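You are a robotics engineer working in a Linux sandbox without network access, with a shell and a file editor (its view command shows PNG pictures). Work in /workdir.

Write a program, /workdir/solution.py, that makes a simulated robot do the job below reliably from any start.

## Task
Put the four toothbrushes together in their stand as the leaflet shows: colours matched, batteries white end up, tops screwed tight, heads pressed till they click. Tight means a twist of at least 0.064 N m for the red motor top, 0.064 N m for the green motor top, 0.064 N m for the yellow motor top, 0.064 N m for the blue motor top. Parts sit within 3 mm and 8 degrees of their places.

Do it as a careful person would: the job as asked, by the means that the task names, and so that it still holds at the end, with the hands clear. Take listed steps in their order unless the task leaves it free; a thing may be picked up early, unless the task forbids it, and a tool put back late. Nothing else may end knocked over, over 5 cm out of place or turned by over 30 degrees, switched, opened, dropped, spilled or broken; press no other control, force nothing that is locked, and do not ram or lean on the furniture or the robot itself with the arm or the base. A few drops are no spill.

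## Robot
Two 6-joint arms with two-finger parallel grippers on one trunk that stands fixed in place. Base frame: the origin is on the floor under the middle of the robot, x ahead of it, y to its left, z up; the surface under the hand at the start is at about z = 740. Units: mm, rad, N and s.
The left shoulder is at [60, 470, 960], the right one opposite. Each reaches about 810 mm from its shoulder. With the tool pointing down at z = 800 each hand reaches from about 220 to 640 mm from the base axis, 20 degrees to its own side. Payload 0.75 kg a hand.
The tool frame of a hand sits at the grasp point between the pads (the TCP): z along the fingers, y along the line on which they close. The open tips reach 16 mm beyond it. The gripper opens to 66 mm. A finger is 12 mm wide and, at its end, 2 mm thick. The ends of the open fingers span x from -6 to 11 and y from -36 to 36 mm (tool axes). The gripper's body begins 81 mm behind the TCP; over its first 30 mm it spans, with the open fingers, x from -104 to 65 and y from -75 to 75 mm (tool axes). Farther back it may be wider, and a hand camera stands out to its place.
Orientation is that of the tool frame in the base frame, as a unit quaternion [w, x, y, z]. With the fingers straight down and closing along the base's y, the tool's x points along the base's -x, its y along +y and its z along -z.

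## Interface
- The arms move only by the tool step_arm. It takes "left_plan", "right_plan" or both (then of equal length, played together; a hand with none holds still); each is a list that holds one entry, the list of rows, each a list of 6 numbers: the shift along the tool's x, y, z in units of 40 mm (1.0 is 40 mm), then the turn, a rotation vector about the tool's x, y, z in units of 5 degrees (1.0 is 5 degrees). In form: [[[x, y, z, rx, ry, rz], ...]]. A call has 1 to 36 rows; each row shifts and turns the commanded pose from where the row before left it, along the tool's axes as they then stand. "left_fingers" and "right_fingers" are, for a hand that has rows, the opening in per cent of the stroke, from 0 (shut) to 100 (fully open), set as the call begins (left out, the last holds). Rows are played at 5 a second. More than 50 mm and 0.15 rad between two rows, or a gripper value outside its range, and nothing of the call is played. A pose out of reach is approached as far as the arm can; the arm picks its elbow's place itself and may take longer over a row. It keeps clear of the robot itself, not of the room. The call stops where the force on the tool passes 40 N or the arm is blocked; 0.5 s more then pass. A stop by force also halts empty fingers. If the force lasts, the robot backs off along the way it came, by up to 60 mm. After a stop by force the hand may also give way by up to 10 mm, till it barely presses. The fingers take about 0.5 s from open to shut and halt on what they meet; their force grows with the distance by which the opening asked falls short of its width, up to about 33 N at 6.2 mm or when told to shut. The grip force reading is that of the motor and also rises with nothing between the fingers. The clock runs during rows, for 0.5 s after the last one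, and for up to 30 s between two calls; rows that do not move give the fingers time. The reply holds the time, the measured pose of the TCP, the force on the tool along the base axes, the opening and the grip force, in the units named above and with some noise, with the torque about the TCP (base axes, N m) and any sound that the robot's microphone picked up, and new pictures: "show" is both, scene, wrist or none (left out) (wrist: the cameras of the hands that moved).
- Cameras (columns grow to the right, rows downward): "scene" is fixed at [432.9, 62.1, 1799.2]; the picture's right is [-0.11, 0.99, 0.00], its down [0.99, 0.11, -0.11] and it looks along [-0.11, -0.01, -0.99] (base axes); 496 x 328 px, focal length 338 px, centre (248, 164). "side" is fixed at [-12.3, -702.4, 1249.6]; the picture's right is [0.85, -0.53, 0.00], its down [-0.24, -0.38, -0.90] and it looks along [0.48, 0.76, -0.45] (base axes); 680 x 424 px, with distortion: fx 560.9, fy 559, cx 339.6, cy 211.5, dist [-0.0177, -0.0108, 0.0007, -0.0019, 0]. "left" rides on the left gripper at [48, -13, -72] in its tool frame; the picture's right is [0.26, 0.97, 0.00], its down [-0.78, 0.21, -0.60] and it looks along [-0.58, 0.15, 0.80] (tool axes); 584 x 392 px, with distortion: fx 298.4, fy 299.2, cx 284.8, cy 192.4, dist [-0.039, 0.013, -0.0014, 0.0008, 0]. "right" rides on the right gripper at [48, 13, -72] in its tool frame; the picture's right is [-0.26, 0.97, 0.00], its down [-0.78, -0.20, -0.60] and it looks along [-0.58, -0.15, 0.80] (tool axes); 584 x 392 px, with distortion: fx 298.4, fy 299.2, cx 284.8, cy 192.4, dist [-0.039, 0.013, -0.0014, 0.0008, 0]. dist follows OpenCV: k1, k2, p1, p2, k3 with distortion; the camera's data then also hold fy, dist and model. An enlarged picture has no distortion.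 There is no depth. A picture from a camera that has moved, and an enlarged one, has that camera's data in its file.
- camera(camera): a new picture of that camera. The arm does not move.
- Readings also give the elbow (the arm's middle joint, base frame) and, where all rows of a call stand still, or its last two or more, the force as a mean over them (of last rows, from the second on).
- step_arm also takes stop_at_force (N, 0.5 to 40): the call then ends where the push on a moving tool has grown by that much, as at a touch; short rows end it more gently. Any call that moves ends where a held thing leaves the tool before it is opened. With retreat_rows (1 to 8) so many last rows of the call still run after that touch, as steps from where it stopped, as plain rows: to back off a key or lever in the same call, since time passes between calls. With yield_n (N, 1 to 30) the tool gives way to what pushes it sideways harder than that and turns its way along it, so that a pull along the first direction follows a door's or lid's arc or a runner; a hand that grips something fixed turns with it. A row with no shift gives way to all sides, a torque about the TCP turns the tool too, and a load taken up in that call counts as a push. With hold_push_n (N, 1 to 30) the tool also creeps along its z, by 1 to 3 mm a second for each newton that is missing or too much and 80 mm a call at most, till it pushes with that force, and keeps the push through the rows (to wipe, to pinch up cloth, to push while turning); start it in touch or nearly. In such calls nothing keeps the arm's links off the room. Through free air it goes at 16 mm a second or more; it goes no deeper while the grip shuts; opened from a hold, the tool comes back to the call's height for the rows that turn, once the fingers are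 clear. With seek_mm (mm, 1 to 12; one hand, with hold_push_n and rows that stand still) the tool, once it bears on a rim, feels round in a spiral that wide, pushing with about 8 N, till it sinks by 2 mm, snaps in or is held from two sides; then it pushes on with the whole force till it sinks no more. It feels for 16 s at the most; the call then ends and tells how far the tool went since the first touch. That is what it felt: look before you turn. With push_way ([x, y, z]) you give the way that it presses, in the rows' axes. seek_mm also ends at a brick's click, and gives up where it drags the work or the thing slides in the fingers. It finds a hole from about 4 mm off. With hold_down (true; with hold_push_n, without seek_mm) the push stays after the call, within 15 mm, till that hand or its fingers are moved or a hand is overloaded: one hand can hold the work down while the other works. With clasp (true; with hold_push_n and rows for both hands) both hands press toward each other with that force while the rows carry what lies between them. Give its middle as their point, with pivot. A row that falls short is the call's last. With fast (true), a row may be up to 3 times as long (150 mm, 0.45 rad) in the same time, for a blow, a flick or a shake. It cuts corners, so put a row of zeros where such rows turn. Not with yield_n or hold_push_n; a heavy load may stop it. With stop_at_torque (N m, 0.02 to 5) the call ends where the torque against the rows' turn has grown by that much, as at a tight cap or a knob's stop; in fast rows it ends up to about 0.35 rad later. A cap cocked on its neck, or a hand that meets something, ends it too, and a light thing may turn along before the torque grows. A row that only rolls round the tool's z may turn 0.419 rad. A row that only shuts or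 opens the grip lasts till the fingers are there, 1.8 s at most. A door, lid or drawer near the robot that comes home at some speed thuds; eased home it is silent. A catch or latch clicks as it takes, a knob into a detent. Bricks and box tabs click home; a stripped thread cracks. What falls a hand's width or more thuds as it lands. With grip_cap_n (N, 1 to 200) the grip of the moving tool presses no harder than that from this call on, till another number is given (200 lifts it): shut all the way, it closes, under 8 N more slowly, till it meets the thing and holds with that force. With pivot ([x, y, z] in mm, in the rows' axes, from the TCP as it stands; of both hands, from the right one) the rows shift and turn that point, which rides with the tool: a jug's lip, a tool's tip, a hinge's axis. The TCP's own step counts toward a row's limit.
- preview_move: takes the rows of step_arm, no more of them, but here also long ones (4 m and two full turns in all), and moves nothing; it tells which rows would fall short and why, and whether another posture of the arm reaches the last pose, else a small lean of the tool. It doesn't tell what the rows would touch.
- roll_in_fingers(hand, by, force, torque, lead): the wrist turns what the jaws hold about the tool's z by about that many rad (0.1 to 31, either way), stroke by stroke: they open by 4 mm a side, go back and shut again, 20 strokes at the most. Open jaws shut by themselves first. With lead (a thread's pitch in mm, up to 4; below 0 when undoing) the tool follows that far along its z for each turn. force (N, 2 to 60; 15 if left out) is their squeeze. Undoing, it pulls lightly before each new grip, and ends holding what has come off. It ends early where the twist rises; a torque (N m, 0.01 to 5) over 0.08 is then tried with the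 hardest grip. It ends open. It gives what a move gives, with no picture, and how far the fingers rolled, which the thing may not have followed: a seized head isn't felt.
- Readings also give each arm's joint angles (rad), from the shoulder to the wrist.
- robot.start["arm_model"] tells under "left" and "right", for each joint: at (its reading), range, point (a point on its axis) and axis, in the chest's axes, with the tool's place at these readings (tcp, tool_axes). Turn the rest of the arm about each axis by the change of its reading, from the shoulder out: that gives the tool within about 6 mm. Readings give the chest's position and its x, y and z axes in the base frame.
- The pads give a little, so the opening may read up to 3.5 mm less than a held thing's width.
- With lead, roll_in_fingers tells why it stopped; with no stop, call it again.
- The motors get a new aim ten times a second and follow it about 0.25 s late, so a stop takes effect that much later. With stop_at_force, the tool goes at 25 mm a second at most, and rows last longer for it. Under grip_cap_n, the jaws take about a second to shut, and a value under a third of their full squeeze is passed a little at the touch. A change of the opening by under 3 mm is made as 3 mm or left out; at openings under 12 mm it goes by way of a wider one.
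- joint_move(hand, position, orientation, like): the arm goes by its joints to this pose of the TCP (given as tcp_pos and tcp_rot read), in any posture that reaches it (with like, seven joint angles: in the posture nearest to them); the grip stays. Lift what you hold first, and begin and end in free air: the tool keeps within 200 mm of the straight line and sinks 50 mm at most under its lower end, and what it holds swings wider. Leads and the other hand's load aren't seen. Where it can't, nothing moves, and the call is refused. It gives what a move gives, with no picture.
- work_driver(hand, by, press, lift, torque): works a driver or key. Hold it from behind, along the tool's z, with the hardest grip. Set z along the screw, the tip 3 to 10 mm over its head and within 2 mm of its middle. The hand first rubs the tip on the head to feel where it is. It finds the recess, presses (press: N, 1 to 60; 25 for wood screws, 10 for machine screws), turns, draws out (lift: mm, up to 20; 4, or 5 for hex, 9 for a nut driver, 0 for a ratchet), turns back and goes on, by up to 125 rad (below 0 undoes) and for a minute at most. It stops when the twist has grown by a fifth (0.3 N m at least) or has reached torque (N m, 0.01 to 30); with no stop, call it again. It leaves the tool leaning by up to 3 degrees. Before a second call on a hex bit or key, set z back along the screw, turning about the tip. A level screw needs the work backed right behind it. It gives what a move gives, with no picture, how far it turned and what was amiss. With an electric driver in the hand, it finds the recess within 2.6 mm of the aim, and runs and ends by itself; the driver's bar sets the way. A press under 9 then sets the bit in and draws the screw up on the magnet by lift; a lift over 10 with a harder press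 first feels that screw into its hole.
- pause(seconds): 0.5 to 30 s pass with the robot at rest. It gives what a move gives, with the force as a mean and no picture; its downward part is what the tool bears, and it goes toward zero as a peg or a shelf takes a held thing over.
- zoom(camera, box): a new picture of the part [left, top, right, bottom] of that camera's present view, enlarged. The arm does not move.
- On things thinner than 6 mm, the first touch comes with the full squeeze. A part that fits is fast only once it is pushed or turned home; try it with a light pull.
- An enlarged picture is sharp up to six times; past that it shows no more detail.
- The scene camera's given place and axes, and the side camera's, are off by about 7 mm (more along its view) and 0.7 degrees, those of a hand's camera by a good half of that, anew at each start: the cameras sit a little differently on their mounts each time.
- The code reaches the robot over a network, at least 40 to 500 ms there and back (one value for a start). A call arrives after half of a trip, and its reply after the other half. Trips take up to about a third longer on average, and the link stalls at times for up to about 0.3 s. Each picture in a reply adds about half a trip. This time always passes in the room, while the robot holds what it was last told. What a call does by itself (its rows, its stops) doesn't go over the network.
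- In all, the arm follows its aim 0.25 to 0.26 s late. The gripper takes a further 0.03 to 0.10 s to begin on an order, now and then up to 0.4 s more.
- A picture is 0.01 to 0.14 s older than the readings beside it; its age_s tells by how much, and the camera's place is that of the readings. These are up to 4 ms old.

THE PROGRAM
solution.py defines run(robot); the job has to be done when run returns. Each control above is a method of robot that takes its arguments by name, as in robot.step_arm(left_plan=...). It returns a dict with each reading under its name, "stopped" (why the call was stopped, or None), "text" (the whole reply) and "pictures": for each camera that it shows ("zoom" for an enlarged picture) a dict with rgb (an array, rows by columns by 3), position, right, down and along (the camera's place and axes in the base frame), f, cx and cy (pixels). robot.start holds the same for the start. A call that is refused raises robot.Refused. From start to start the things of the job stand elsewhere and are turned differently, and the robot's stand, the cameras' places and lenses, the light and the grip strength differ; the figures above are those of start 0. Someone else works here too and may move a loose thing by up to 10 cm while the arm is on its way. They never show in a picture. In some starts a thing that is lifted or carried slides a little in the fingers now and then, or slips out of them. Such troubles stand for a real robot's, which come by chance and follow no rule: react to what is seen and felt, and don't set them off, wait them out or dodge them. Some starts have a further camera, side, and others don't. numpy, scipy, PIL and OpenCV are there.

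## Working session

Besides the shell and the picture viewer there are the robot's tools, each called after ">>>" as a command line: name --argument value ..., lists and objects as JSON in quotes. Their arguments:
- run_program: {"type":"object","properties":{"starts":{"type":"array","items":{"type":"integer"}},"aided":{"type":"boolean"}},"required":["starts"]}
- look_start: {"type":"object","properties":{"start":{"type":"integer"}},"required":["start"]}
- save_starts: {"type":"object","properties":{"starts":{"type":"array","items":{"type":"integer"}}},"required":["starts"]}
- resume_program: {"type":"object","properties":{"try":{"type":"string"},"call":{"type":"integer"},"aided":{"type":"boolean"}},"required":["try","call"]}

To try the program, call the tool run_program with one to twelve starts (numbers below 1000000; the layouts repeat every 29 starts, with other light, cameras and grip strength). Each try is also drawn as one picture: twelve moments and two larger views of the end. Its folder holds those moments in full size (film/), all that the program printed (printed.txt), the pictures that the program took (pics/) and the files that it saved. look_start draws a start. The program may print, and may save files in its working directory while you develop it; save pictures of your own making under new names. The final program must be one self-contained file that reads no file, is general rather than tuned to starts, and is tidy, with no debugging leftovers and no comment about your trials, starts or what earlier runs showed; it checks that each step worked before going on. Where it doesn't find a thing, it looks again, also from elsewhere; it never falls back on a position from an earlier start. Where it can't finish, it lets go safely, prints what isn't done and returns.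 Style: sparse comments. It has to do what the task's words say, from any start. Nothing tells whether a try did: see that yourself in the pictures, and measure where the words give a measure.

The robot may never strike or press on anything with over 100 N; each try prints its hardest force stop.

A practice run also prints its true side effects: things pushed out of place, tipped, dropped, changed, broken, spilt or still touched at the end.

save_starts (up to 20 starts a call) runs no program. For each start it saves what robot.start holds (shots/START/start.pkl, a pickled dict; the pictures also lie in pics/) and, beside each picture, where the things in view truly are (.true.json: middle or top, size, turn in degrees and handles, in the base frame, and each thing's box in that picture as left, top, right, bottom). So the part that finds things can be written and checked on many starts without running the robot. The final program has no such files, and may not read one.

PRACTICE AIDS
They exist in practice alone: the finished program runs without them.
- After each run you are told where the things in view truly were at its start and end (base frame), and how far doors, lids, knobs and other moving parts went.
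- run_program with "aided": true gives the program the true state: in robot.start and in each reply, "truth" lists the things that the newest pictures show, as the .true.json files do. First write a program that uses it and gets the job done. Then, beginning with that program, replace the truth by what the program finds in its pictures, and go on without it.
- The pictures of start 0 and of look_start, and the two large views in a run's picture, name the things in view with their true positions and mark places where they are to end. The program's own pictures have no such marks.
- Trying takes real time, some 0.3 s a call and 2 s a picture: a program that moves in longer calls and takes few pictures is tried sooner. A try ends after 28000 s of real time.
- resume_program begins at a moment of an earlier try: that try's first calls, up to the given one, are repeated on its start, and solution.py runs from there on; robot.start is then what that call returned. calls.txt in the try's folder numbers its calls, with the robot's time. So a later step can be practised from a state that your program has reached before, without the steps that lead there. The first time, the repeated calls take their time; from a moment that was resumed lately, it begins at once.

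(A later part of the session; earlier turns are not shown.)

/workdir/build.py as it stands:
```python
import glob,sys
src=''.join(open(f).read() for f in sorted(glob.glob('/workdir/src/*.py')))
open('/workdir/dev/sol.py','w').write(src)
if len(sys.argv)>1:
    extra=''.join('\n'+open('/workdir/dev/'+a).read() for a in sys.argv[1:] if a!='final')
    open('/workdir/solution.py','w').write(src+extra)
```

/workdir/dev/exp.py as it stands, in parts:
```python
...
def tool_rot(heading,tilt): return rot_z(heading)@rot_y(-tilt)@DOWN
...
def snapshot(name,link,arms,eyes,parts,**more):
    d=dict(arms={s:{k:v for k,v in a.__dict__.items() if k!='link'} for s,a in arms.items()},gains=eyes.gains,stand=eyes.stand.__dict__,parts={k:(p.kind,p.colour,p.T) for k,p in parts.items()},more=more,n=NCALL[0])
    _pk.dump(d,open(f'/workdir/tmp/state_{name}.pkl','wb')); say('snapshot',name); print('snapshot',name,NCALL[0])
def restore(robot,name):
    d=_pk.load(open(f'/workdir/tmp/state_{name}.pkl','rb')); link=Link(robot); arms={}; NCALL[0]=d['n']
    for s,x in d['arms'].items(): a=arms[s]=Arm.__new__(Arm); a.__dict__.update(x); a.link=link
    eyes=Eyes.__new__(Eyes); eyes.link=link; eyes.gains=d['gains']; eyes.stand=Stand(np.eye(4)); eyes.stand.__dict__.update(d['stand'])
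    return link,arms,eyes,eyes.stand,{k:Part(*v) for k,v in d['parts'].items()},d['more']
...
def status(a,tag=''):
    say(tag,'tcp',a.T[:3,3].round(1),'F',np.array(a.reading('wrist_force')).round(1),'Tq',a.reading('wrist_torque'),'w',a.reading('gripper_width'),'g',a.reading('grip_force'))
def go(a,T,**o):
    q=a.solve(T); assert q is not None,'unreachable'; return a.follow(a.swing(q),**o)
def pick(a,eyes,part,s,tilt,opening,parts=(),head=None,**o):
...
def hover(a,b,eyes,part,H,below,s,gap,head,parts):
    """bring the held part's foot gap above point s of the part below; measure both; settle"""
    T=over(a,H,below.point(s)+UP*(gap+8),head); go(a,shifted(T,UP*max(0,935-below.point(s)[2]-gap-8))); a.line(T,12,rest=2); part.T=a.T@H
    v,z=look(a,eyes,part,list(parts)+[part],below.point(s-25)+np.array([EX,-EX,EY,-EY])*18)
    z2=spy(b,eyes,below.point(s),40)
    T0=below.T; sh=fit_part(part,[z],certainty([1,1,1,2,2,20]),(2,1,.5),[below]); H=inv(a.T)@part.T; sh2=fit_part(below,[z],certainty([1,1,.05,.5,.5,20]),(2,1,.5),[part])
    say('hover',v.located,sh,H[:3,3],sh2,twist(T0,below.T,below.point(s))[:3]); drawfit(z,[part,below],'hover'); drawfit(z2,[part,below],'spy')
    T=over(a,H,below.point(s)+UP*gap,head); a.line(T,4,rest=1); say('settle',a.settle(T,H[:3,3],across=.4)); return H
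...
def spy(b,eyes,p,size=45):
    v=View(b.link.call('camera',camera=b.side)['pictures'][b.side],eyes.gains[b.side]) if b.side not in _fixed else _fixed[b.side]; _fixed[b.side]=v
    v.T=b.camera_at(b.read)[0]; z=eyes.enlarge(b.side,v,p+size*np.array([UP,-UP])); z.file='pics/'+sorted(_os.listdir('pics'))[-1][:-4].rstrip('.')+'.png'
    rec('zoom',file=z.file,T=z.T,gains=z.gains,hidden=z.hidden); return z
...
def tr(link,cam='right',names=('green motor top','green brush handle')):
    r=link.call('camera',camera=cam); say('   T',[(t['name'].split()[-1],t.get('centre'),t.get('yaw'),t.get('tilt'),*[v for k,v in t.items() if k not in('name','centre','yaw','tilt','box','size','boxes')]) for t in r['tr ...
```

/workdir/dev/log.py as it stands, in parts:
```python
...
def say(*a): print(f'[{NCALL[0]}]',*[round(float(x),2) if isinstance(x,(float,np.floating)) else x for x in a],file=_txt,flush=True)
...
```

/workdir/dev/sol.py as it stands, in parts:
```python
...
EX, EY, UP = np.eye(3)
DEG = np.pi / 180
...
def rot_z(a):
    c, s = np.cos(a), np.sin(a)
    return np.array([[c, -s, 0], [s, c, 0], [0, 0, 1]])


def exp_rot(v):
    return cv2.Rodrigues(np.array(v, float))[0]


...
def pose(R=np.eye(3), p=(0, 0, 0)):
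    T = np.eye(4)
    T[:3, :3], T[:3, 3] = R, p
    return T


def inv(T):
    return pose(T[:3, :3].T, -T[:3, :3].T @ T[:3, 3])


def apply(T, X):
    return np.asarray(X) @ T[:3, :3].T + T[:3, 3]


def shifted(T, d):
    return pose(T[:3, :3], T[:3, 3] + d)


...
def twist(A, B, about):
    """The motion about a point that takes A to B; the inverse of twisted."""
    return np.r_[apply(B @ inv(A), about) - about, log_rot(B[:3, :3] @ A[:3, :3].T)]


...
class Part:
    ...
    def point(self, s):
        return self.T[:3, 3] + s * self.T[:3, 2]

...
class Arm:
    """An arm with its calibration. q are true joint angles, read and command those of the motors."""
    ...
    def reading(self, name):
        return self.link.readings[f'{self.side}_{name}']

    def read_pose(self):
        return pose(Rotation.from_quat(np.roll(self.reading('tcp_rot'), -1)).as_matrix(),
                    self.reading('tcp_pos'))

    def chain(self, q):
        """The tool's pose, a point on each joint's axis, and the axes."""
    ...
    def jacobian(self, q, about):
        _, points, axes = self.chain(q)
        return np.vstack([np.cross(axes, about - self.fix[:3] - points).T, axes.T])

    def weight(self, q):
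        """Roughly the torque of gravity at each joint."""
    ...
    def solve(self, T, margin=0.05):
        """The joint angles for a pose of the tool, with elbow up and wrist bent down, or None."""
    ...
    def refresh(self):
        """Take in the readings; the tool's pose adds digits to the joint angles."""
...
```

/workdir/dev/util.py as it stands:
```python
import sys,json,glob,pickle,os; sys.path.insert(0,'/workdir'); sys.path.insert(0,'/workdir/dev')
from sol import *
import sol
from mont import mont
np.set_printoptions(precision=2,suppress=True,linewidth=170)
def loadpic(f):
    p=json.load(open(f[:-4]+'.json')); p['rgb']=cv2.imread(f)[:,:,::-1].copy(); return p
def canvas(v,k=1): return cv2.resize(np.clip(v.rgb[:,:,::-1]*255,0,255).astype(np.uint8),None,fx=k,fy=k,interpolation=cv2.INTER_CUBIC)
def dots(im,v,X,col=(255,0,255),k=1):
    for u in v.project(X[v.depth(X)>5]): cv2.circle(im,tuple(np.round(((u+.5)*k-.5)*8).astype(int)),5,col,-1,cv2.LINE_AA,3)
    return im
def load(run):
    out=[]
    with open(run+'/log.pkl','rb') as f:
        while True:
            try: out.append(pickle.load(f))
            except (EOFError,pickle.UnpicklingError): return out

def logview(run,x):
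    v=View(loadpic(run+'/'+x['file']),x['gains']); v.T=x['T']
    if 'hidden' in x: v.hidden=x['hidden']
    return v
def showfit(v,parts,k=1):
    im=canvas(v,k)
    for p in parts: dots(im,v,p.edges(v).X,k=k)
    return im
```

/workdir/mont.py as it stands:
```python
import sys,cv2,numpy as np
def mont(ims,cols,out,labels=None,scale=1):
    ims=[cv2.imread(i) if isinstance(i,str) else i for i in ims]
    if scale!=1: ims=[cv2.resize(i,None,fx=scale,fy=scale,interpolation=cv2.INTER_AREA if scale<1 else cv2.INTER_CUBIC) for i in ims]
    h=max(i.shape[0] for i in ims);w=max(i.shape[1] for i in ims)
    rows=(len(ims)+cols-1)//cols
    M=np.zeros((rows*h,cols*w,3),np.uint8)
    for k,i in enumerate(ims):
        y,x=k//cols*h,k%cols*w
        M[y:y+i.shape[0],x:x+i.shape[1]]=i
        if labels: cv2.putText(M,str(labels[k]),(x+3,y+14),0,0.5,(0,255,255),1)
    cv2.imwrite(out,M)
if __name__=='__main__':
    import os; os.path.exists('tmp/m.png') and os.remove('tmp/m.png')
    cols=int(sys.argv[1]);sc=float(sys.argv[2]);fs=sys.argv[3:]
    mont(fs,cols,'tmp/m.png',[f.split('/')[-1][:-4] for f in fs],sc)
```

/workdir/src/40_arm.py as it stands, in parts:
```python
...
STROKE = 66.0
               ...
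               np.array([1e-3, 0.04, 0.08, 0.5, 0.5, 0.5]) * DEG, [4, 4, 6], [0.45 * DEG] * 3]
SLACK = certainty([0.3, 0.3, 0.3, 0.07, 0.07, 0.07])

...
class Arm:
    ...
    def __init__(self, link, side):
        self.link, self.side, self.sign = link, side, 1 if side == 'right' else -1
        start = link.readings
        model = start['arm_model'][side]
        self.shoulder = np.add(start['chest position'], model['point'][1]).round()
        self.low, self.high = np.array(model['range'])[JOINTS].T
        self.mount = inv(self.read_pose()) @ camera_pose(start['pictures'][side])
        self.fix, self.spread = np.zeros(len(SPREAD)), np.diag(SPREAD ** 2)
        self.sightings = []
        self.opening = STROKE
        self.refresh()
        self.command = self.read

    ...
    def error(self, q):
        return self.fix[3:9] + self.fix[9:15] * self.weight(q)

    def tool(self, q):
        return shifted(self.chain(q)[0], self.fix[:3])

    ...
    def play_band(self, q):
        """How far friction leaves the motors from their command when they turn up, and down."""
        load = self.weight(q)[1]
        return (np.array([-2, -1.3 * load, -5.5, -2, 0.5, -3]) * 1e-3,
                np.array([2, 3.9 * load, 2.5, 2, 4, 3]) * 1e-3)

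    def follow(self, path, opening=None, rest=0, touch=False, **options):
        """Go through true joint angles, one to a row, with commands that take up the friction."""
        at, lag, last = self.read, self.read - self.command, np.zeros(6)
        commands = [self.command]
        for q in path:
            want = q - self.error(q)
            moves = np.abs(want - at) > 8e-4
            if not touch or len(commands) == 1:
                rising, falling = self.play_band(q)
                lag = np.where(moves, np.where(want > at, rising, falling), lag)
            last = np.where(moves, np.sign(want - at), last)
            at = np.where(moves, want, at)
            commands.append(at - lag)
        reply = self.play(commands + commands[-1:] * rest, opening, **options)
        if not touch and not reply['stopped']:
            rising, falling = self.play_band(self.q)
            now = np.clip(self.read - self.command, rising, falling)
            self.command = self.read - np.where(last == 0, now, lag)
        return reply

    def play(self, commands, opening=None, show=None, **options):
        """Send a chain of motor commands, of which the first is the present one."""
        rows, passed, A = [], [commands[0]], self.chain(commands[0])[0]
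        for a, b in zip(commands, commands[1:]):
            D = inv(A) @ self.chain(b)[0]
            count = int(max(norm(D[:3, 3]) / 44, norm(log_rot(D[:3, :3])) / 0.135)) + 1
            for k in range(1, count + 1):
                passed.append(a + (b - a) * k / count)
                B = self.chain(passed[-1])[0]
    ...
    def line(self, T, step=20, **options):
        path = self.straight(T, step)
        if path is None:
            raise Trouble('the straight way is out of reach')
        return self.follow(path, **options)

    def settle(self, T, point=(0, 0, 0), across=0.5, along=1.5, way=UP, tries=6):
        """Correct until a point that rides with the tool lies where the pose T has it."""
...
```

```bash
cd /workdir && R=$(ls -d runs/* | tail -1); sed 's/np.float64//g' $R/log.txt | cut -c1-300
```

```text
[290] free [0.02, 0.05, 0.02, 0.05, 0.03, 0.02]
[307] 6 [-0.02, 0.04, 0.1, 0.05, 0.08, 0.01, 0.06, 0.05, 0.02, 0.08] 0.05
[307]  tcp [443.9  84.5 866.4] F [-1.6  1.8  7.6] Tq [0.58, 0.2, 0.08] w 24.8 g 22.7
[308]    T [('handle', [435.0, 88.0, 798.0], 4.0, 2, [758.0, 839.0]), ('top', [438.0, 87.0, 868.0], -84.0, 2, [828.0, 909.0])]
[310]    T [('handle', [433.0, 88.0, 798.0], 4.0, 0, [758.0, 838.0]), ('top', [433.0, 88.0, 868.0], -84.0, 0, [828.0, 908.0])]
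[325] 10 [0.03, 0.12, 0.09, 0.05, 0.09, 0.09, 0.15, 0.17, 0.12, 0.1] 0.12
[325]  tcp [440.7  84.  860.9] F [-5.5  5.  11.6] Tq [0.19, 0.07, 0.1] w 25.1 g 23.0
[326]    T [('handle', [435.0, 88.0, 798.0], -55.0, 1, [758.0, 838.0]), ('top', [435.0, 86.0, 868.0], -143.0, 1, [828.0, 909.0])]
[328]    T [('handle', [435.0, 89.0, 798.0], -55.0, 0, [758.0, 838.0]), ('top', [435.0, 89.0, 868.0], -143.0, 0, [828.0, 908.0])]
[343] 15 [0.03, 0.08, 0.07, 0.1, 0.21, 0.16, 0.14, 0.09, 0.13, 0.15] 0.15
[343]  tcp [444.7  79.7 861.9] F [-10.    9.8  13.4] Tq [0.24, 0.03, 0.15] w 25.7 g 23.3
[344]    T [('handle', [436.0, 86.0, 799.0], -114.0, 6, [757.0, 840.0]), ('top', [442.0, 80.0, 868.0], 158.0, 6, [827.0, 910.0])]
[346]    T [('handle', [433.0, 88.0, 798.0], -116.0, 0, [758.0, 838.0]), ('top', [434.0, 88.0, 868.0], 156.0, 0, [828.0, 908.0])]
[361] 20 [0.03, 0.11, 0.11, 0.12, 0.17, 0.17, 0.17, 0.14, 0.15, 0.16] 0.16
[361]  tcp [446.3  79.8 862.2] F [-6.3  6.6 16.5] Tq [0.41, 0.24, 0.16] w 25.7 g 22.8
[362]    T [('handle', [436.0, 86.0, 799.0], -175.0, 6, [757.0, 840.0]), ('top', [441.0, 81.0, 868.0], 96.0, 6, [827.0, 910.0])]
[364]    T [('handle', [434.0, 88.0, 798.0], -177.0, 0, [758.0, 838.0]), ('top', [434.0, 88.0, 868.0], 95.0, 0, [828.0, 908.0])]
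[379] 28 [0.07, 0.05, 0.09, 0.14, 0.15, 0.19, 0.17, 0.18, 0.17, 0.11] 0.16
[379]  tcp [446.   79.  859.9] F [-2.8  2.7 22.5] Tq [0.59, 0.33, 0.11] w 26.1 g 22.9
[380]    T [('handle', [437.0, 85.0, 798.0], 128.0, 5, [757.0, 840.0]), ('top', [440.0, 80.0, 868.0], 40.0, 5, [827.0, 910.0])]
[382]    T [('handle', [434.0, 88.0, 798.0], 126.0, 0, [758.0, 838.0]), ('top', [434.0, 88.0, 868.0], 38.0, 0, [828.0, 908.0])]
[382] snapshot i
```

```bash
cd /workdir && cat > dev/stiff.py <<'E'
import sys; sys.path.insert(0,'/workdir/dev')
from util import *
class L: pass
def mkarm(side,start=5):
    l=L(); l.readings=pickle.load(open(f'/workdir/shots/{start}/start.pkl','rb')); return Arm(l,side)
def series(runs,side):
    a=mkarm(side); C=a.read_pose(); out=[]
    for run,upto in runs:
        for x in load(run):
            if x['kind']!='call' or x['n']>upto or x['name']!='step_arm' or side+'_plan' not in x['kw']: continue
            if x['r']['stopped'] or 'hold_push_n' in x['kw']: return out
            for row in x['kw'][side+'_plan'][0]: C=C@pose(exp_rot(np.array(row[3:])*5*DEG),np.array(row[:3])*40)
            a.link.readings=x['r']; a.refresh(); cmd=a.read.copy()
            for _ in range(4): T=a.chain(cmd)[0]; cmd+=np.linalg.solve(a.jacobian(cmd,T[:3,3]),twist(T,C,T[:3,3]))
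            J=a.jacobian(a.read,a.T[:3,3]); J[:3]/=1000
            out.append((x['n'],a.read,cmd,J.T@np.r_[a.reading('wrist_force'),a.reading('wrist_torque')],a.weight(a.read)))
    return out
if __name__=='__main__':
  for runs,side in [([('runs/008_start5',999)],'left'),([('runs/008_start5',999)],'right'),([('runs/008_start6',999)],'left'),([('runs/008_start6',999)],'right'),([('runs/010_start5',40),('runs/011_start5',99)],'left')]:
    o=series(runs,side); e=np.array([x[1]-x[2] for x in o]); tau=np.array([x[3] for x in o]); W=np.array([x[4] for x in o]); print(side,len(o))
    for j in range(6):
        A=np.c_[tau[:,j],W[:,j],np.ones(len(o))]; c=np.linalg.lstsq(A,e[:,j]*1e3,rcond=None)[0]
        print('  j',j,'mrad/Nm',c.round(2),'res',np.std(A@c-e[:,j]*1e3).round(2),'tau range',tau[:,j].min().round(2),tau[:,j].max().round(2),'W',W[:,j].min().round(2),W[:,j].max().round(2))
E
python3 dev/stiff.py
```

```text
left 55
  j 0 mrad/Nm [ 0.13  0.   -0.06] res 2.42 tau range -1.13 1.85 W -0.0 -0.0
  j 1 mrad/Nm [10.63  0.71  6.88] res 9.88 tau range -1.93 2.79 W 0.14 9.82
  j 2 mrad/Nm [ 2.85  0.28 -7.15] res 4.44 tau range -3.15 3.57 W 2.86 4.01
  j 3 mrad/Nm [-2.21 22.55 -8.65] res 4.92 tau range -0.55 0.54 W -0.21 0.55
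  j 4 mrad/Nm [-0.07 -6.06  5.29] res 3.41 tau range -2.14 2.55 W -0.57 0.44
  j 5 mrad/Nm [-59.38 167.3   -1.21] res 6.65 tau range -0.07 0.08 W -0.03 0.03
right 33
  j 0 mrad/Nm [-0.06  0.   -3.49] res 12.54 tau range -2.53 2.12 W 0.0 0.0
  j 1 mrad/Nm [10.57 -0.56  9.78] res 12.0 tau range -2.02 2.58 W 0.17 10.17
  j 2 mrad/Nm [ 1.59 -1.08  3.96] res 4.84 tau range -3.93 3.65 W 3.42 4.1
  j 3 mrad/Nm [  0.32 -20.36  15.99] res 8.2 tau range -0.52 0.57 W -0.11 0.68
  j 4 mrad/Nm [0.59 6.37 0.28] res 4.0 tau range -3.14 3.38 W -0.32 0.43
  j 5 mrad/Nm [ -14.6  -210.82   -5.25] res 10.81 tau range -0.1 0.07 W -0.01 0.03
left 35
  j 0 mrad/Nm [ 18.34   0.   572.96] res 109.22 tau range -0.74 1.39 W -0.0 -0.0
  j 1 mrad/Nm [  14.91   68.08 -547.14] res 71.02 tau range -2.18 3.12 W 0.17 9.73
  j 2 mrad/Nm [-22.71 -66.78 139.2 ] res 159.2 tau range -3.96 4.13 W 3.01 4.06
  j 3 mrad/Nm [  70.35 4853.23   24.55] res 494.2 tau range -0.26 0.37 W -0.19 0.36
  j 4 mrad/Nm [ 19.36 185.01  95.18] res 105.48 tau range -3.47 3.42 W -0.74 0.43
  j 5 mrad/Nm [ 471.77 6581.21 -152.8 ] res 723.91 tau range -0.07 0.08 W -0.01 0.03
right 26
  j 0 mrad/Nm [ -11.46    0.   -196.25] res 200.78 tau range -1.21 1.24 W 0.0 0.0
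  j 1 mrad/Nm [-156.58 -137.32  584.51] res 2471.71 tau range -2.14 3.28 W 0.14 9.84
  j 2 mrad/Nm [  1278.45   8107.77 -28536.88] res 4270.36 tau range -3.68 4.04 W 3.26 4.08
  j 3 mrad/Nm [  64.82 -718.5   124.06] res 128.39 tau range -0.66 0.58 W -0.17 0.59
  j 4 mrad/Nm [-1167.41 -3256.95 -1527.62] res 1939.48 tau range -3.01 3.15 W -0.46 0.42
  j 5 mrad/Nm [-11261.    74750.85    226.83] res 970.66 tau range -0.06 0.07 W -0.01 0.03
left 29
  j 0 mrad/Nm [2.74 0.   0.12] res 4.85 tau range -1.12 0.9 W -0.0 -0.0
  j 1 mrad/Nm [9.09 1.03 0.98] res 13.02 tau range -3.65 2.84 W 0.13 8.31
  j 2 mrad/Nm [  2.65   3.38 -13.19] res 2.95 tau range -2.69 2.91 W 2.86 4.17
  j 3 mrad/Nm [  1.5  -14.31  -7.39] res 7.01 tau range -0.21 0.35 W -0.22 0.52
  j 4 mrad/Nm [1.58 4.89 4.15] res 4.16 tau range -1.88 1.71 W -0.41 0.44
  j 5 mrad/Nm [   8.22 -160.71    3.98] res 7.26 tau range -0.05 0.07 W -0.02 0.03
```

```bash
cd /workdir && python3 - <<'E'
s=open('/workdir/src/40_arm.py').read()
a=s.index("    def follow("); b=s.index("    def play(")
s=s[:a]+'''    def follow(self, path, opening=None, rest=0, push=0, **options):
        """Go through true joint angles, one to a row. The commands take up the friction and lie
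        so far beyond the path that the tool would bear down with push newtons."""
        at, lag, last = self.read, self.read - self.command + self.load, np.zeros(6)
        commands = [self.command]
        for k, q in enumerate(path):
            want = q - self.error(q)
            moves = np.abs(want - at) > 8e-4
            rising, falling = self.play_band(q)
            lag = np.where(moves, np.where(want > at, rising, falling), lag)
            last = np.where(moves, np.sign(want - at), last)
            at = np.where(moves, want, at)
            force = self.push + np.clip(push - self.push, -4 * (k + 1), 4 * (k + 1))
            self.load = -force * SOFTNESS * self.jacobian(q, self.tool(q)[:3, 3])[2]
            commands.append(at - lag + self.load)
        self.push = force if len(path) else self.push
        reply = self.play(commands + commands[-1:] * rest, opening, **options)
        if not (self.push or reply['stopped'] or options.keys() & {'stop_at_force', 'hold_push_n'}):
            rising, falling = self.play_band(self.q)
            now = np.clip(self.read - self.command, rising, falling)
            self.command = self.read - np.where(last == 0, now, lag)
        return reply

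'''+s[b:]
s=s.replace("        self.opening = STROKE\n","        self.opening, self.push, self.load = STROKE, 0, np.zeros(6)\n")
s=s.replace("SLACK = certainty","SOFTNESS = 1e-3 / np.array([43, 265, 227, 10.5, 37, 10.4])\nSLACK = certainty")
open('/workdir/src/40_arm.py','w').write(s)
s=open('/workdir/dev/exp.py').read()
s=s.replace("a.__dict__.update(x); a.link=link","a.push,a.load=0,np.zeros(6); a.__dict__.update(x); a.link=link")
open('/workdir/dev/exp.py','w').write(s)
E
cat > dev/e5.py <<'E'
def run(robot):
    link,arms,eyes,st,parts,m=restore(robot,'h'); a,b=arms['left'],arms['right']; H=m['H']; h=parts['handle']; top=parts['top']
    T=pose(tool_rot(-10*DEG,20*DEG),h.point(100)); go(a,shifted(T,60*UP)); a.line(T); a.settle(T,across=.4); a.follow([],opening=0,rest=4); T0=a.T; q0=a.q
    def tau():
        J=a.jacobian(a.read,a.T[:3,3]); J[:3]/=1000; return J.T@np.r_[link.readings['left_mean force'],a.reading('wrist_torque')]
    for N in (0,5,10,15,20,25):
        a.follow([q0]*2,push=N,rest=3); say(N,a.T[:3,3]-T0[:3,3],link.readings['left_mean force'],a.reading('wrist_torque'),'e',(a.read-a.command)*1e3,'tau',tau())
    tr(link); at=0
    for N,d in ((20,-1),(20,-1),(5,1),(5,1),(20,-1),(10,1),(10,1),(15,1),(20,1),(20,-1),(20,-1)):
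        o=[]
        for j in range(4):
            at+=d*4*DEG; q=a.solve(pose(rot_z(-at)@T0[:3,:3],T0[:3,3])); a.follow([q]*(1 if j else 4),push=N,rest=1); o.append(a.reading('wrist_torque')[2])
        say(N,d,o,a.T[:3,3]-T0[:3,3],a.reading('wrist_force')); tr(link)
E
python3 build.py log.py exp.py e5.py
```

```text
(no output)
```

>>> resume_program --try "016_start5" --call 283 --aided true

```text
start 5: the program ran to its end; ended at 551 s after 66 calls; force stops 0; side effects: tb top green is still touched; picture: runs/019_start5/film.png
truly, at the start (base frame, mm): red brush handle middle [455.0, 293.0, 790.0], turned -90.0 degrees; purple battery middle [390.0, 351.0, 775.0], turned 71.0 degrees; red name ring middle [329.0, 187.0, 754.0], turned 79.0 degrees; green brush handle middle [584.0, 336.0, 780.0], turned 56.0 degrees; purple battery middle [355.0, 275.0, 775.0], turned -173.0 degrees; green name ring middle [290.0, 342.0, 744.0], turned 89.0 degrees; yellow brush handle middle [568.0, -181.0, 780.0], turned -109.0 degrees; purple battery middle [338.0, -2.0, 775.0], turned -130.0 degrees; yellow name ring middle [413.0, -185.0, 754.0], turned -3.0 degrees; blue brush handle middle [594.0, -229.0, 780.0], turned 161.0 degrees; purple battery middle [421.0, -230.0, 775.0], turned 78.0 degrees; blue name ring middle [398.0, -278.0, 744.0], turned -32.0 degrees; red motor top middle [486.0, 422.0, 753.0], turned 89.0 degrees; white brush head middle [513.0, 233.0, 784.0], turned -90.0 degrees; green motor top middle [455.0, 233.0, 790.0], turned -90.0 degrees; white brush head middle [513.0, 293.0, 784.0], turned -90.0 degrees
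truly, at the end (base frame, mm): red brush handle middle [455.0, 293.0, 790.0], turned -90.0 degrees; purple battery middle [390.0, 351.0, 775.0], turned 71.0 degrees; red name ring middle [329.0, 187.0, 754.0], turned 79.0 degrees; green brush handle middle [431.0, 90.0, 798.0], turned 43.0 degrees; green name ring middle [290.0, 342.0, 744.0], turned 89.0 degrees; yellow brush handle middle [568.0, -181.0, 780.0], turned -109.0 degrees; purple battery middle [338.0, -2.0, 775.0], turned -130.0 degrees; yellow name ring middle [412.0, -185.0, 754.0], turned -3.0 degrees; blue brush handle middle [594.0, -229.0, 780.0], turned 161.0 degrees; purple battery middle [421.0, -230.0, 775.0], turned 78.0 degrees; blue name ring middle [398.0, -278.0, 744.0], turned -32.0 degrees; red motor top middle [486.0, 422.0, 753.0], turned 89.0 degrees; white brush head middle [513.0, 233.0, 784.0], turned -90.0 degrees; green motor top middle [425.0, 94.0, 868.0], turned -40.0 degrees; white brush head middle [513.0, 293.0, 784.0], turned -90.0 degrees; yellow motor top middle [460.0, -225.0, 763.0], turned 129.0 degrees
```

```bash
cd /workdir && R=$(ls -d runs/* | tail -1); sed 's/np.float64//g; s/\[75[0-9].0, 8[34][0-9].0\]//' $R/log.txt | cut -c1-300
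```

```text
[288] 0 [ 0.11 -0.01  0.32] [3.62, -3.93, 0.03] [0.13, -0.03, 0.0] e [-1.67 30.67  2.29  1.83  0.53 -3.  ] tau [ 0.1  -0.47 -1.66 -0.27 -0.92 -0.08]
[289] 5 [-1.1   0.57 -0.36] [7.18, -6.42, 0.18] [0.17, -0.13, 0.03] e [ -2.28  19.21  -0.92 -10.88  -5.6    0.27] tau [-0.34 -1.01 -3.1  -0.62 -1.7  -0.11]
[290] 10 [-2.09  0.94 -0.91] [0.69, 3.5, 12.46] [-0.09, -0.37, -0.09] e [ -5.   -32.91  -7.9  -16.76  -8.51  -1.85] tau [-1.47 -6.63 -3.52 -1.14 -0.26 -0.12]
[291] 15 [-2.86  0.73 -1.12] [2.33, 2.46, 18.15] [-0.1, -0.34, -0.11] e [ -5.98 -42.22 -17.03 -25.96  -7.27  -0.8 ] tau [-1.68 -9.8  -5.91 -1.49 -0.83 -0.17]
[292] 20 [-3.62  0.76 -1.54] [7.18, -3.33, 25.48] [0.11, -0.23, -0.04] e [-10.66 -52.79 -24.07 -23.95 -13.21  -2.1 ] tau [ -1.43 -14.2  -10.46  -1.91  -2.39  -0.23]
[293] 25 [-5.19  0.56 -2.38] [9.22, -4.37, 29.33] [0.17, -0.17, -0.06] e [-11.16 -62.54 -30.26 -31.4  -17.41  -2.67] tau [ -1.8  -16.34 -12.27  -2.2   -2.86  -0.29]
[294]    T [('handle', [431.0, 89.0, 798.0], 66.0, 4, ), ('top', [427.0, 90.0, 868.0], -22.0, 4, [827.0, 909.0])]
[298] 20 -1 [-0.05, -0.1, -0.09, -0.08] [-7.66  1.22 -2.71] [0.3, 7.8, 21.0]
[299]    T [('handle', [431.0, 90.0, 799.0], 79.0, 6, ), ('top', [423.0, 91.0, 868.0], -6.0, 6, [827.0, 910.0])]
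[303] 20 -1 [-0.07, -0.19, -0.15, -0.2] [-7.78 -0.74 -2.83] [1.5, 7.4, 20.6]
[304]    T [('handle', [430.0, 89.0, 799.0], 84.0, 6, ), ('top', [423.0, 88.0, 868.0], 9.0, 6, [827.0, 910.0])]
[308] 5 1 [-0.02, 0.1, 0.11, 0.08] [-6.24 -1.64 -2.45] [5.1, -8.1, 1.9]
[309]    T [('handle', [431.0, 88.0, 799.0], 68.0, 4, ), ('top', [426.0, 87.0, 869.0], -8.0, 4, [828.0, 910.0])]
[313] 5 1 [0.05, 0.09, 0.06, 0.06] [-5.55 -0.41 -2.36] [3.6, -7.4, 1.1]
[314]    T [('handle', [431.0, 88.0, 799.0], 53.0, 4, ), ('top', [427.0, 89.0, 869.0], -24.0, 4, [828.0, 910.0])]
[318] 20 -1 [-0.11, -0.11, -0.08, -0.1] [-7.61  1.28 -3.01] [1.8, 6.9, 20.1]
[319]    T [('handle', [430.0, 90.0, 799.0], 61.0, 5, ), ('top', [424.0, 91.0, 868.0], -6.0, 6, [827.0, 910.0])]
[323] 10 1 [0.09, 0.05, 0.08, 0.05] [-7.41  1.02 -2.86] [5.3, -6.5, 4.6]
[324]    T [('handle', [431.0, 89.0, 799.0], 53.0, 5, ), ('top', [424.0, 91.0, 869.0], -24.0, 5, [827.0, 910.0])]
[328] 10 1 [0.03, 0.08, 0.11, 0.06] [-6.31  2.84 -2.97] [4.4, -6.8, 4.9]
[329]    T [('handle', [431.0, 89.0, 799.0], 43.0, 5, ), ('top', [426.0, 93.0, 869.0], -40.0, 5, [827.0, 910.0])]
[333] 15 1 [0.01, 0.05, 0.05, 0.05] [-5.    2.91 -3.25] [-0.4, -0.3, 19.9]
[334]    T [('handle', [431.0, 89.0, 798.0], 30.0, 4, ), ('top', [427.0, 93.0, 868.0], -56.0, 4, [827.0, 909.0])]
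[338] 20 1 [0.06, 0.03, 0.07, 0.08] [-4.68  5.43 -3.63] [-2.7, 0.9, 18.9]
[339]    T [('handle', [431.0, 90.0, 799.0], 15.0, 5, ), ('top', [428.0, 96.0, 868.0], -73.0, 5, [827.0, 910.0])]
[343] 20 -1 [0.0, -0.1, -0.05, -0.01] [-6.11  4.79 -3.74] [-2.4, 2.1, 19.6]
[344]    T [('handle', [431.0, 90.0, 799.0], 29.0, 6, ), ('top', [426.0, 95.0, 868.0], -57.0, 6, [827.0, 910.0])]
[348] 20 -1 [0.02, -0.02, -0.07, 0.0] [-6.75  3.95 -3.82] [-1.1, 4.6, 19.1]
[349]    T [('handle', [431.0, 90.0, 798.0], 43.0, 5, ), ('top', [425.0, 94.0, 868.0], -40.0, 5, [827.0, 909.0])]
```

```bash
cd /workdir && cat > dev/e5.py <<'E'
def run(robot):
    link,arms,eyes,st,parts,m=restore(robot,'h'); a,b=arms['left'],arms['right']; H=m['H']; h=parts['handle']; top=parts['top']
    T=pose(tool_rot(0*DEG,35*DEG),h.point(100)); go(a,shifted(T,60*UP)); a.line(T); a.settle(T,across=.4); a.follow([],opening=0,rest=4); T0=a.T; q0=a.q; r0=a.read
    J=a.jacobian(q0,T0[:3,3]); say('lever',J[2]); S=1e-3/np.array([100,300,300,40,100,20]); trim=np.zeros(6)
    up,dn=a.play_band(q0); base=r0-np.where(J[2]<0,up,dn)
    for N in (5,10,15,20,25):
        for k in range(3):
            a.play([a.command]+[base-N*S*J[2]+trim]*4); off=twist(a.T,T0,T0[:3,3]); z=off[2]; off[2]=0; trim+=0.8*np.linalg.solve(J,off)
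        say(N,-off[:2],round(-z,1),off[3:]/DEG,link.readings['left_mean force'],'e',(a.read-a.command)*1e3)
    tr(link); at=0
    for N,d in ((25,1),(25,1),(25,1),(15,1),(15,1),(8,1),(8,1),(25,-1),(25,-1),(25,1),(25,1),(25,1)):
        o=[]
        for j in range(6):
            at+=d*2*DEG; Tg=pose(rot_z(-at)@T0[:3,:3],T0[:3,3]); q=a.solve(Tg); J=a.jacobian(q,T0[:3,3]); up,dn=a.play_band(q)
            a.play([a.command]+[q-a.error(q)-np.where(J[2]<0,up,dn)-N*S*J[2]+trim]*2); off=twist(a.T,Tg,T0[:3,3]); off[2]=0; trim+=0.5*np.linalg.solve(J,off)
            o.append(round(float(a.T[:3,2]@a.reading('wrist_torque')),2))
        say(N,d,o,-off[:2],a.reading('wrist_force'),'e6',(a.read-a.command)[5]*1e3); tr(link)
E
python3 build.py log.py exp.py e5.py
```

```text
(no output)
```

>>> resume_program --try "016_start5" --call 283 --aided true

```text
start 5: the program crashed; ended at 528 s after 41 calls; force stops 0; side effects: tb top green is still touched; picture: runs/020_start5/film.png
truly, at the start (base frame, mm): red brush handle middle [455.0, 293.0, 790.0], turned -90.0 degrees; purple battery middle [390.0, 351.0, 775.0], turned 71.0 degrees; red name ring middle [329.0, 187.0, 754.0], turned 79.0 degrees; green brush handle middle [584.0, 336.0, 780.0], turned 56.0 degrees; purple battery middle [355.0, 275.0, 775.0], turned -173.0 degrees; green name ring middle [290.0, 342.0, 744.0], turned 89.0 degrees; yellow brush handle middle [568.0, -181.0, 780.0], turned -109.0 degrees; purple battery middle [338.0, -2.0, 775.0], turned -130.0 degrees; yellow name ring middle [413.0, -185.0, 754.0], turned -3.0 degrees; blue brush handle middle [594.0, -229.0, 780.0], turned 161.0 degrees; purple battery middle [421.0, -230.0, 775.0], turned 78.0 degrees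; blue name ring middle [398.0, -278.0, 744.0], turned -32.0 degrees; red motor top middle [486.0, 422.0, 753.0], turned 89.0 degrees; white brush head middle [513.0, 233.0, 784.0], turned -90.0 degrees; green motor top middle [455.0, 233.0, 790.0], turned -90.0 degrees; white brush head middle [513.0, 293.0, 784.0], turned -90.0 degrees
truly, at the end (base frame, mm): red brush handle middle [455.0, 293.0, 790.0], turned -90.0 degrees; purple battery middle [390.0, 351.0, 775.0], turned 71.0 degrees; red name ring middle [329.0, 187.0, 754.0], turned 79.0 degrees; green brush handle middle [433.0, 90.0, 798.0], turned 35.0 degrees; green name ring middle [290.0, 342.0, 744.0], turned 89.0 degrees; yellow brush handle middle [568.0, -181.0, 780.0], turned -109.0 degrees; purple battery middle [338.0, -2.0, 775.0], turned -130.0 degrees; yellow name ring middle [413.0, -185.0, 754.0], turned -4.0 degrees; blue brush handle middle [594.0, -229.0, 780.0], turned 161.0 degrees; purple battery middle [421.0, -230.0, 775.0], turned 78.0 degrees; blue name ring middle [398.0, -278.0, 744.0], turned -32.0 degrees; red motor top middle [486.0, 422.0, 753.0], turned 89.0 degrees; white brush head middle [514.0, 233.0, 784.0], turned -90.0 degrees; green motor top middle [433.0, 90.0, 868.0], turned -54.0 degrees; white brush head middle [514.0, 293.0, 784.0], turned -90.0 degrees; yellow motor top middle [460.0, -225.0, 763.0], turned 129.0 degrees
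Traceback (most recent call last):
  File "solution.py", line 996, in run
    at+=d*2*DEG; Tg=pose(rot_z(-at)@T0[:3,:3],T0[:3,3]); q=a.solve(Tg); J=a.jacobian(q,T0[:3,3]); up,dn=a.play_band(q)
                                                                          ~~~~~~~~~~^^^^^^^^^^^^
  File "solution.py", line 619, in jacobian
    _, points, axes = self.chain(q)
                      ~~~~~~~~~~^^^
  File "solution.py", line 609, in chain
    R1 = rot_z(s * q[0])
                   ~^^^
TypeError: 'NoneType' object is not subscriptable
```

```bash
cd /workdir && R=$(ls -d runs/* | tail -1); sed 's/np.float64//g; s/\[[78][0-9][0-9].0, [89][0-9][0-9].0\]//g' $R/log.txt | cut -c1-300
```

```text
[286] lever [   0.   -521.91 -314.13  -78.57  -11.09    0.  ]
[289] 5 [-0.39  0.24] -0.4 [-0.02 -0.09  0.07] [1.21, -2.85, 9.72] e [  1.78 -21.09  -8.14  -4.73  -2.1  -11.93]
[292] 10 [-0.43  0.46] -0.5 [ 0.1  -0.15 -0.15] [-0.57, -0.42, 12.4] e [ -0.08 -33.21  -9.58  -5.26  -3.34 -11.05]
[295] 15 [-0.52  0.37] -0.8 [ 0.13 -0.01 -0.26] [-0.51, -0.58, 17.05] e [  0.89 -44.97  -8.82 -15.44  -3.56   9.23]
[298] 20 [-0.81 -0.17] -0.9 [-0.16 -0.23  0.11] [-3.13, 4.17, 19.67] e [  3.74 -54.61 -15.07 -13.71   2.34  -8.87]
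[301] 25 [-0.49  0.24] -1.7 [ 0.1  -0.11 -0.25] [-0.49, -1.5, 23.47] e [  4.45 -62.68 -20.92 -15.48   5.93   1.33]
[302]    T [('handle', [433.0, 90.0, 798.0], 66.0, 0, ), ('top', [433.0, 90.0, 868.0], -22.0, 0, )]
[308] 25 1 [-0.14, -0.11, -0.05, 0.02, -0.12, -0.16] [-0.46  0.12] [5.1, -9.2, 24.3] e6 7.32
[309]    T [('handle', [433.0, 90.0, 798.0], 59.0, 0, ), ('top', [433.0, 90.0, 868.0], -29.0, 0, )]
[315] 25 1 [0.02, -0.09, -0.02, 0.03, -0.04, 0.0] [-0.33  0.24] [3.1, -6.7, 22.8] e6 1.35
[316]    T [('handle', [433.0, 90.0, 798.0], 48.0, 0, ), ('top', [433.0, 90.0, 868.0], -40.0, 0, )]
[322] 25 1 [-0.03, -0.06, -0.01, -0.05, -0.07, -0.07] [-0.08  0.46] [2.3, -8.8, 24.5] e6 -12.64
[323]    T [('handle', [433.0, 90.0, 798.0], 36.0, 0, ), ('top', [433.0, 90.0, 868.0], -52.0, 0, )]
```

```bash
cd /workdir && sed -i 's/tool_rot(0\*DEG,35\*DEG)/tool_rot(50*DEG,0)/; s/for N,d in ((25,1).*/for N,d in ((25,1),(25,1),(15,1),(15,1),(8,1),(3,1),(3,-1),(25,-1),(25,-1),(25,-1),(3,1),(8,1),(15,1),(25,1),(25,1)):/; s/for j in range(6)/for j in range(8)/; s/say(N,d,o,-off/say(N,d,o,round(np.mean(o[2:]),3),-off/' dev/e5.py && python3 build.py log.py exp.py e5.py
```

```text
(no output)
```

>>> resume_program --try "016_start5" --call 283 --aided true

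```text
start 5: the program ran to its end; ended at 646 s after 160 calls; force stops 0; side effects: tb top green is still touched; picture: runs/021_start5/film.png
truly, at the start (base frame, mm): red brush handle middle [455.0, 293.0, 790.0], turned -90.0 degrees; purple battery middle [390.0, 351.0, 775.0], turned 71.0 degrees; red name ring middle [329.0, 187.0, 754.0], turned 79.0 degrees; green brush handle middle [584.0, 336.0, 780.0], turned 56.0 degrees; purple battery middle [355.0, 275.0, 775.0], turned -173.0 degrees; green name ring middle [290.0, 342.0, 744.0], turned 89.0 degrees; yellow brush handle middle [568.0, -181.0, 780.0], turned -109.0 degrees; purple battery middle [338.0, -2.0, 775.0], turned -130.0 degrees; yellow name ring middle [413.0, -185.0, 754.0], turned -3.0 degrees; blue brush handle middle [594.0, -229.0, 780.0], turned 161.0 degrees; purple battery middle [421.0, -230.0, 775.0], turned 78.0 degrees; blue name ring middle [398.0, -278.0, 744.0], turned -32.0 degrees; red motor top middle [486.0, 422.0, 753.0], turned 89.0 degrees; white brush head middle [513.0, 233.0, 784.0], turned -90.0 degrees; green motor top middle [455.0, 233.0, 790.0], turned -90.0 degrees; white brush head middle [513.0, 293.0, 784.0], turned -90.0 degrees
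truly, at the end (base frame, mm): red brush handle middle [455.0, 293.0, 790.0], turned -90.0 degrees; purple battery middle [390.0, 351.0, 775.0], turned 71.0 degrees; red name ring middle [329.0, 187.0, 754.0], turned 79.0 degrees; green brush handle middle [433.0, 90.0, 798.0], turned -49.0 degrees; green name ring middle [290.0, 342.0, 744.0], turned 89.0 degrees; yellow brush handle middle [568.0, -181.0, 780.0], turned -109.0 degrees; purple battery middle [338.0, -2.0, 775.0], turned -130.0 degrees; yellow name ring middle [412.0, -185.0, 754.0], turned -4.0 degrees; blue brush handle middle [594.0, -229.0, 780.0], turned 161.0 degrees; purple battery middle [421.0, -230.0, 775.0], turned 78.0 degrees; blue name ring middle [398.0, -278.0, 744.0], turned -32.0 degrees; red motor top middle [486.0, 422.0, 753.0], turned 89.0 degrees; white brush head middle [513.0, 233.0, 784.0], turned -90.0 degrees; green motor top middle [433.0, 89.0, 868.0], turned -137.0 degrees; white brush head middle [513.0, 293.0, 784.0], turned -90.0 degrees; yellow motor top middle [460.0, -225.0, 763.0], turned 129.0 degrees
```

```bash
cd /workdir && R=$(ls -d runs/* | tail -1); sed 's/np.float64//g; s/\[[78][0-9][0-9].0, [89][0-9][0-9].0\]//g; s/\[43[0-9].0, [89][0-9].0, [78][0-9][0-9].0\], //g' $R/log.txt | cut -c1-300
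```

```text
[292] lever [   0.   -530.63 -286.52    0.12    0.1     0.  ]
[295] 5 [0.16 0.18] -0.1 [ 0.01 -0.02 -0.03] [0.69, -1.18, 10.62] e [  0.38 -20.5  -10.25   2.85   4.28   2.62]
[298] 10 [0.06 0.45] -0.1 [-0.11 -0.02 -0.04] [5.1, -5.41, 17.03] e [ -0.3  -29.04 -15.35   1.12   8.26  -3.16]
[301] 15 [-0.02  0.27] -0.4 [-0.14  0.05  0.01] [-0.03, 1.06, 17.48] e [  0.78 -38.02 -19.13  -3.72   9.94  -0.73]
[304] 20 [-0.06  0.39] -0.7 [-0.09  0.04 -0.01] [2.18, -1.43, 23.05] e [  1.3  -48.12 -20.51  -7.69  10.77   1.55]
[307] 25 [0.03 0.71] -1.1 [ 0.17 -0.27 -0.15] [-4.74, 5.63, 20.69] e [ -1.34 -58.9  -20.25  -4.3    6.02   1.47]
[308]    T [('handle', 64.0, 0, ), ('top', -24.0, 0, )]
[316] 25 1 [-0.07, -0.11, -0.06, -0.02, -0.09, -0.08, -0.03, -0.07] -0.06 [ 0.33 -0.66] [6.1, -5.0, 26.6] e6 9.46
[317]    T [('handle', 48.0, 0, ), ('top', -40.0, 0, )]
[325] 25 1 [-0.04, -0.04, -0.09, -0.03, -0.06, -0.05, -0.05, -0.06] -0.06 [-0.32  0.13] [-0.6, 0.6, 20.9] e6 10.3
[326]    T [('handle', 33.0, 1, ), ('top', -55.0, 1, )]
[334] 15 1 [-0.03, -0.11, -0.04, -0.03, -0.08, -0.07, -0.06, -0.09] -0.06 [-0.09 -0.23] [3.1, -3.6, 14.7] e6 9.61
[335]    T [('handle', 17.0, 0, ), ('top', -71.0, 0, )]
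[343] 15 1 [-0.05, 0.0, -0.1, -0.09, -0.06, -0.11, -0.06, -0.09] -0.09 [-0.13 -0.11] [6.1, -6.6, 18.9] e6 9.21
[344]    T [('handle', 1.0, 1, ), ('top', -87.0, 1, )]
[352] 8 1 [-0.02, -0.0, -0.01, -0.01, -0.07, -0.02, -0.06, -0.05] -0.04 [ 0.02 -0.49] [0.0, -1.7, 10.9] e6 10.08
[353]    T [('handle', -15.0, 0, ), ('top', -103.0, 0, )]
[361] 3 1 [-0.04, -0.02, -0.04, -0.02, -0.04, -0.03, -0.0, -0.07] -0.03 [-0.2  -0.15] [-2.3, 1.4, 5.1] e6 9.98
[362]    T [('handle', -31.0, 0, ), ('top', -119.0, 0, )]
[370] 3 -1 [0.03, 0.04, 0.06, 0.04, 0.02, 0.06, 0.02, 0.04] 0.04 [0.35 0.22] [5.0, -6.9, 9.9] e6 -8.0
[371]    T [('handle', -16.0, 1, ), ('top', -104.0, 1, )]
[379] 25 -1 [0.02, 0.06, 0.08, 0.08, 0.01, 0.02, 0.04, 0.11] 0.06 [0.22 0.59] [-4.7, 4.1, 18.0] e6 -7.37
[380]    T [('handle', -1.0, 1, ), ('top', -89.0, 0, )]
[388] 25 -1 [0.0, 0.0, 0.01, 0.04, 0.0, 0.07, 0.0, 0.06] 0.03 [-0.04  0.23] [1.5, -1.6, 22.4] e6 -1.23
[389]    T [('handle', 14.0, 0, ), ('top', -73.0, 0, )]
[397] 25 -1 [0.04, 0.02, 0.05, 0.11, 0.0, 0.03, 0.09, -0.02] 0.04 [0.09 0.01] [0.5, -1.8, 23.4] e6 -4.84
[398]    T [('handle', 28.0, 0, ), ('top', -58.0, 0, )]
[406] 3 1 [0.03, 0.04, -0.04, -0.01, -0.03, 0.0, 0.02, -0.03] -0.01 [ 0.87 -0.38] [7.7, -7.3, 9.4] e6 8.53
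[407]    T [('handle', 13.0, 0, ), ('top', -73.0, 0, )]
[415] 8 1 [-0.07, 0.01, -0.03, -0.03, -0.07, -0.07, -0.04, -0.08] -0.05 [-0.79 -0.63] [7.4, -6.5, 12.3] e6 8.2
[416]    T [('handle', -4.0, 0, ), ('top', -90.0, 1, )]
[424] 15 1 [-0.03, -0.04, -0.06, -0.07, -0.09, -0.05, -0.01, -0.06] -0.06 [-0.21 -0.2 ] [3.8, -5.9, 18.2] e6 13.58
[425]    T [('handle', -18.0, 0, ), ('top', -105.0, 0, )]
[433] 25 1 [-0.02, -0.06, -0.09, -0.07, -0.07, -0.03, -0.04, -0.08] -0.06 [0.3  0.38] [0.7, -1.2, 22.2] e6 9.42
[434]    T [('handle', -32.0, 0, ), ('top', -121.0, 0, )]
[442] 25 1 [-0.07, -0.06, -0.07, -0.03, -0.08, -0.05, -0.08, -0.03] -0.06 [ 0.4  -0.54] [1.9, -2.3, 23.5] e6 7.31
[443]    T [('handle', -49.0, 0, ), ('top', -137.0, 0, )]
```

```bash
cd /workdir
python3 - <<'E'
s=open('/workdir/src/40_arm.py').read()
s=s.replace("SOFTNESS = 1e-3 / np.array([43, 265, 227, 10.5, 37, 10.4])","SOFTNESS = 1e-3 / np.array([200, 270, 450, 150, 300, 20])")
open('/workdir/src/40_arm.py','w').write(s)
E
cat >> dev/exp.py <<'E'
def press(a,T0,forces,log=None):
    q0=a.solve(T0,0); J=a.jacobian(q0,T0[:3,3]); up,dn=a.play_band(q0); trim=np.zeros(6)
    for N in forces:
        T=pose(T0[:3,:3],np.r_[T0[:2,3],a.T[2,3]]); q=a.solve(T,0)
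        r=a.play([a.command]+[q-a.error(q)-np.where(J[2]<0,up,dn)-N*SOFTNESS*J[2]+trim]*3); off=twist(a.T,T,T[:3,3]); off[2]=0; trim+=0.7*np.linalg.solve(J,off)
        say(' press',N,-off[:2],a.link.readings[a.side+'_mean force'],log() if log else '')
        if 'click' in r['text']: break
E
cat > dev/e6.py <<'E'
def run(robot):
    link,arms,eyes,st,parts,m=restore(robot,'h'); a,b=arms['left'],arms['right']; h=parts['handle']; top=parts['top']; ring=parts['ring']; hd=parts['head']
    top.T=pose(p=h.point(70)); foot=lambda:apply(inv(top.T)@a.T,H[:3,3]); names=('green motor top','green name ring','white brush head')
    H,H2=pick(a,eyes,ring,17.5,5*DEG,32,[h,top],-20*DEG)
    H=hover(a,b,eyes,ring,H,top,80,3,-35*DEG,[h,top]); tr(link,names=names)
    snapshot('j',link,arms,eyes,parts,H=H); T0=a.T
    for k in range(1,5):
        a.line(shifted(T0,-4*k*UP),3,stop_at_force=10,rest=2); status(a,'down'); say(foot())
    spy(b,eyes,top.point(70),25); a.follow([],opening=30,rest=3); spy(b,eyes,top.point(70),25); a.line(shifted(a.T,40*UP),rest=2); tr(link,names=names)
    H,H2=pick(a,eyes,hd,28,15*DEG,35,[h,top],-20*DEG)
    H=hover(a,b,eyes,hd,H,top,80,3,-20*DEG,[h,top]); tr(link,names=names)
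    snapshot('k',link,arms,eyes,parts,H=H); T0=a.T
    for k in range(1,4):
        a.line(shifted(T0,-4*k*UP),3,stop_at_force=10,rest=2); status(a,'down'); say(foot())
    spy(b,eyes,top.point(80),30); tr(link,names=names)
    snapshot('l',link,arms,eyes,parts,H=H)
    if foot()[2]<76: press(a,T0,[3,3,6,6,9,12,15,18,21,24,27],foot)
    spy(b,eyes,top.point(80),30); tr(link,names=names)
E
python3 build.py log.py exp.py e6.py
```

```text
(no output)
```

>>> resume_program --try "016_start5" --call 283 --aided true

```text
start 5: the program ran to its end; ended at 558 s after 76 calls; force stops 0; side effects: tb head red is still touched; picture: runs/022_start5/film.png
truly, at the start (base frame, mm): red brush handle middle [455.0, 293.0, 790.0], turned -90.0 degrees; purple battery middle [390.0, 351.0, 775.0], turned 71.0 degrees; red name ring middle [329.0, 187.0, 754.0], turned 79.0 degrees; green brush handle middle [584.0, 336.0, 780.0], turned 56.0 degrees; purple battery middle [355.0, 275.0, 775.0], turned -173.0 degrees; green name ring middle [290.0, 342.0, 744.0], turned 89.0 degrees; yellow brush handle middle [568.0, -181.0, 780.0], turned -109.0 degrees; purple battery middle [338.0, -2.0, 775.0], turned -130.0 degrees; yellow name ring middle [413.0, -185.0, 754.0], turned -3.0 degrees; blue brush handle middle [594.0, -229.0, 780.0], turned 161.0 degrees; purple battery middle [421.0, -230.0, 775.0], turned 78.0 degrees; blue name ring middle [398.0, -278.0, 744.0], turned -32.0 degrees; red motor top middle [486.0, 422.0, 753.0], turned 89.0 degrees; white brush head middle [513.0, 233.0, 784.0], turned -90.0 degrees; green motor top middle [455.0, 233.0, 790.0], turned -90.0 degrees; white brush head middle [513.0, 293.0, 784.0], turned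 -90.0 degrees
truly, at the end (base frame, mm): red brush handle middle [455.0, 293.0, 790.0], turned -90.0 degrees; purple battery middle [390.0, 351.0, 775.0], turned 71.0 degrees; red name ring middle [329.0, 187.0, 754.0], turned 79.0 degrees; green brush handle middle [434.0, 88.0, 798.0], turned 62.0 degrees; green name ring middle [433.0, 87.0, 888.0], turned 70.0 degrees; yellow brush handle middle [568.0, -181.0, 780.0], turned -109.0 degrees; purple battery middle [338.0, -2.0, 775.0], turned -130.0 degrees; yellow name ring middle [413.0, -185.0, 754.0], turned -3.0 degrees; blue brush handle middle [594.0, -229.0, 780.0], turned 161.0 degrees; purple battery middle [421.0, -230.0, 775.0], turned 78.0 degrees; blue name ring middle [398.0, -278.0, 744.0], turned -32.0 degrees; red motor top middle [486.0, 422.0, 753.0], turned 89.0 degrees; white brush head middle [431.0, 88.0, 927.0], turned -92.0 degrees; green motor top middle [433.0, 88.0, 868.0], turned -27.0 degrees; white brush head middle [514.0, 293.0, 784.0], turned -90.0 degrees; yellow motor top middle [460.0, -225.0, 763.0], turned 129.0 degrees
snapshot j 310
snapshot k 341
snapshot l 346
```

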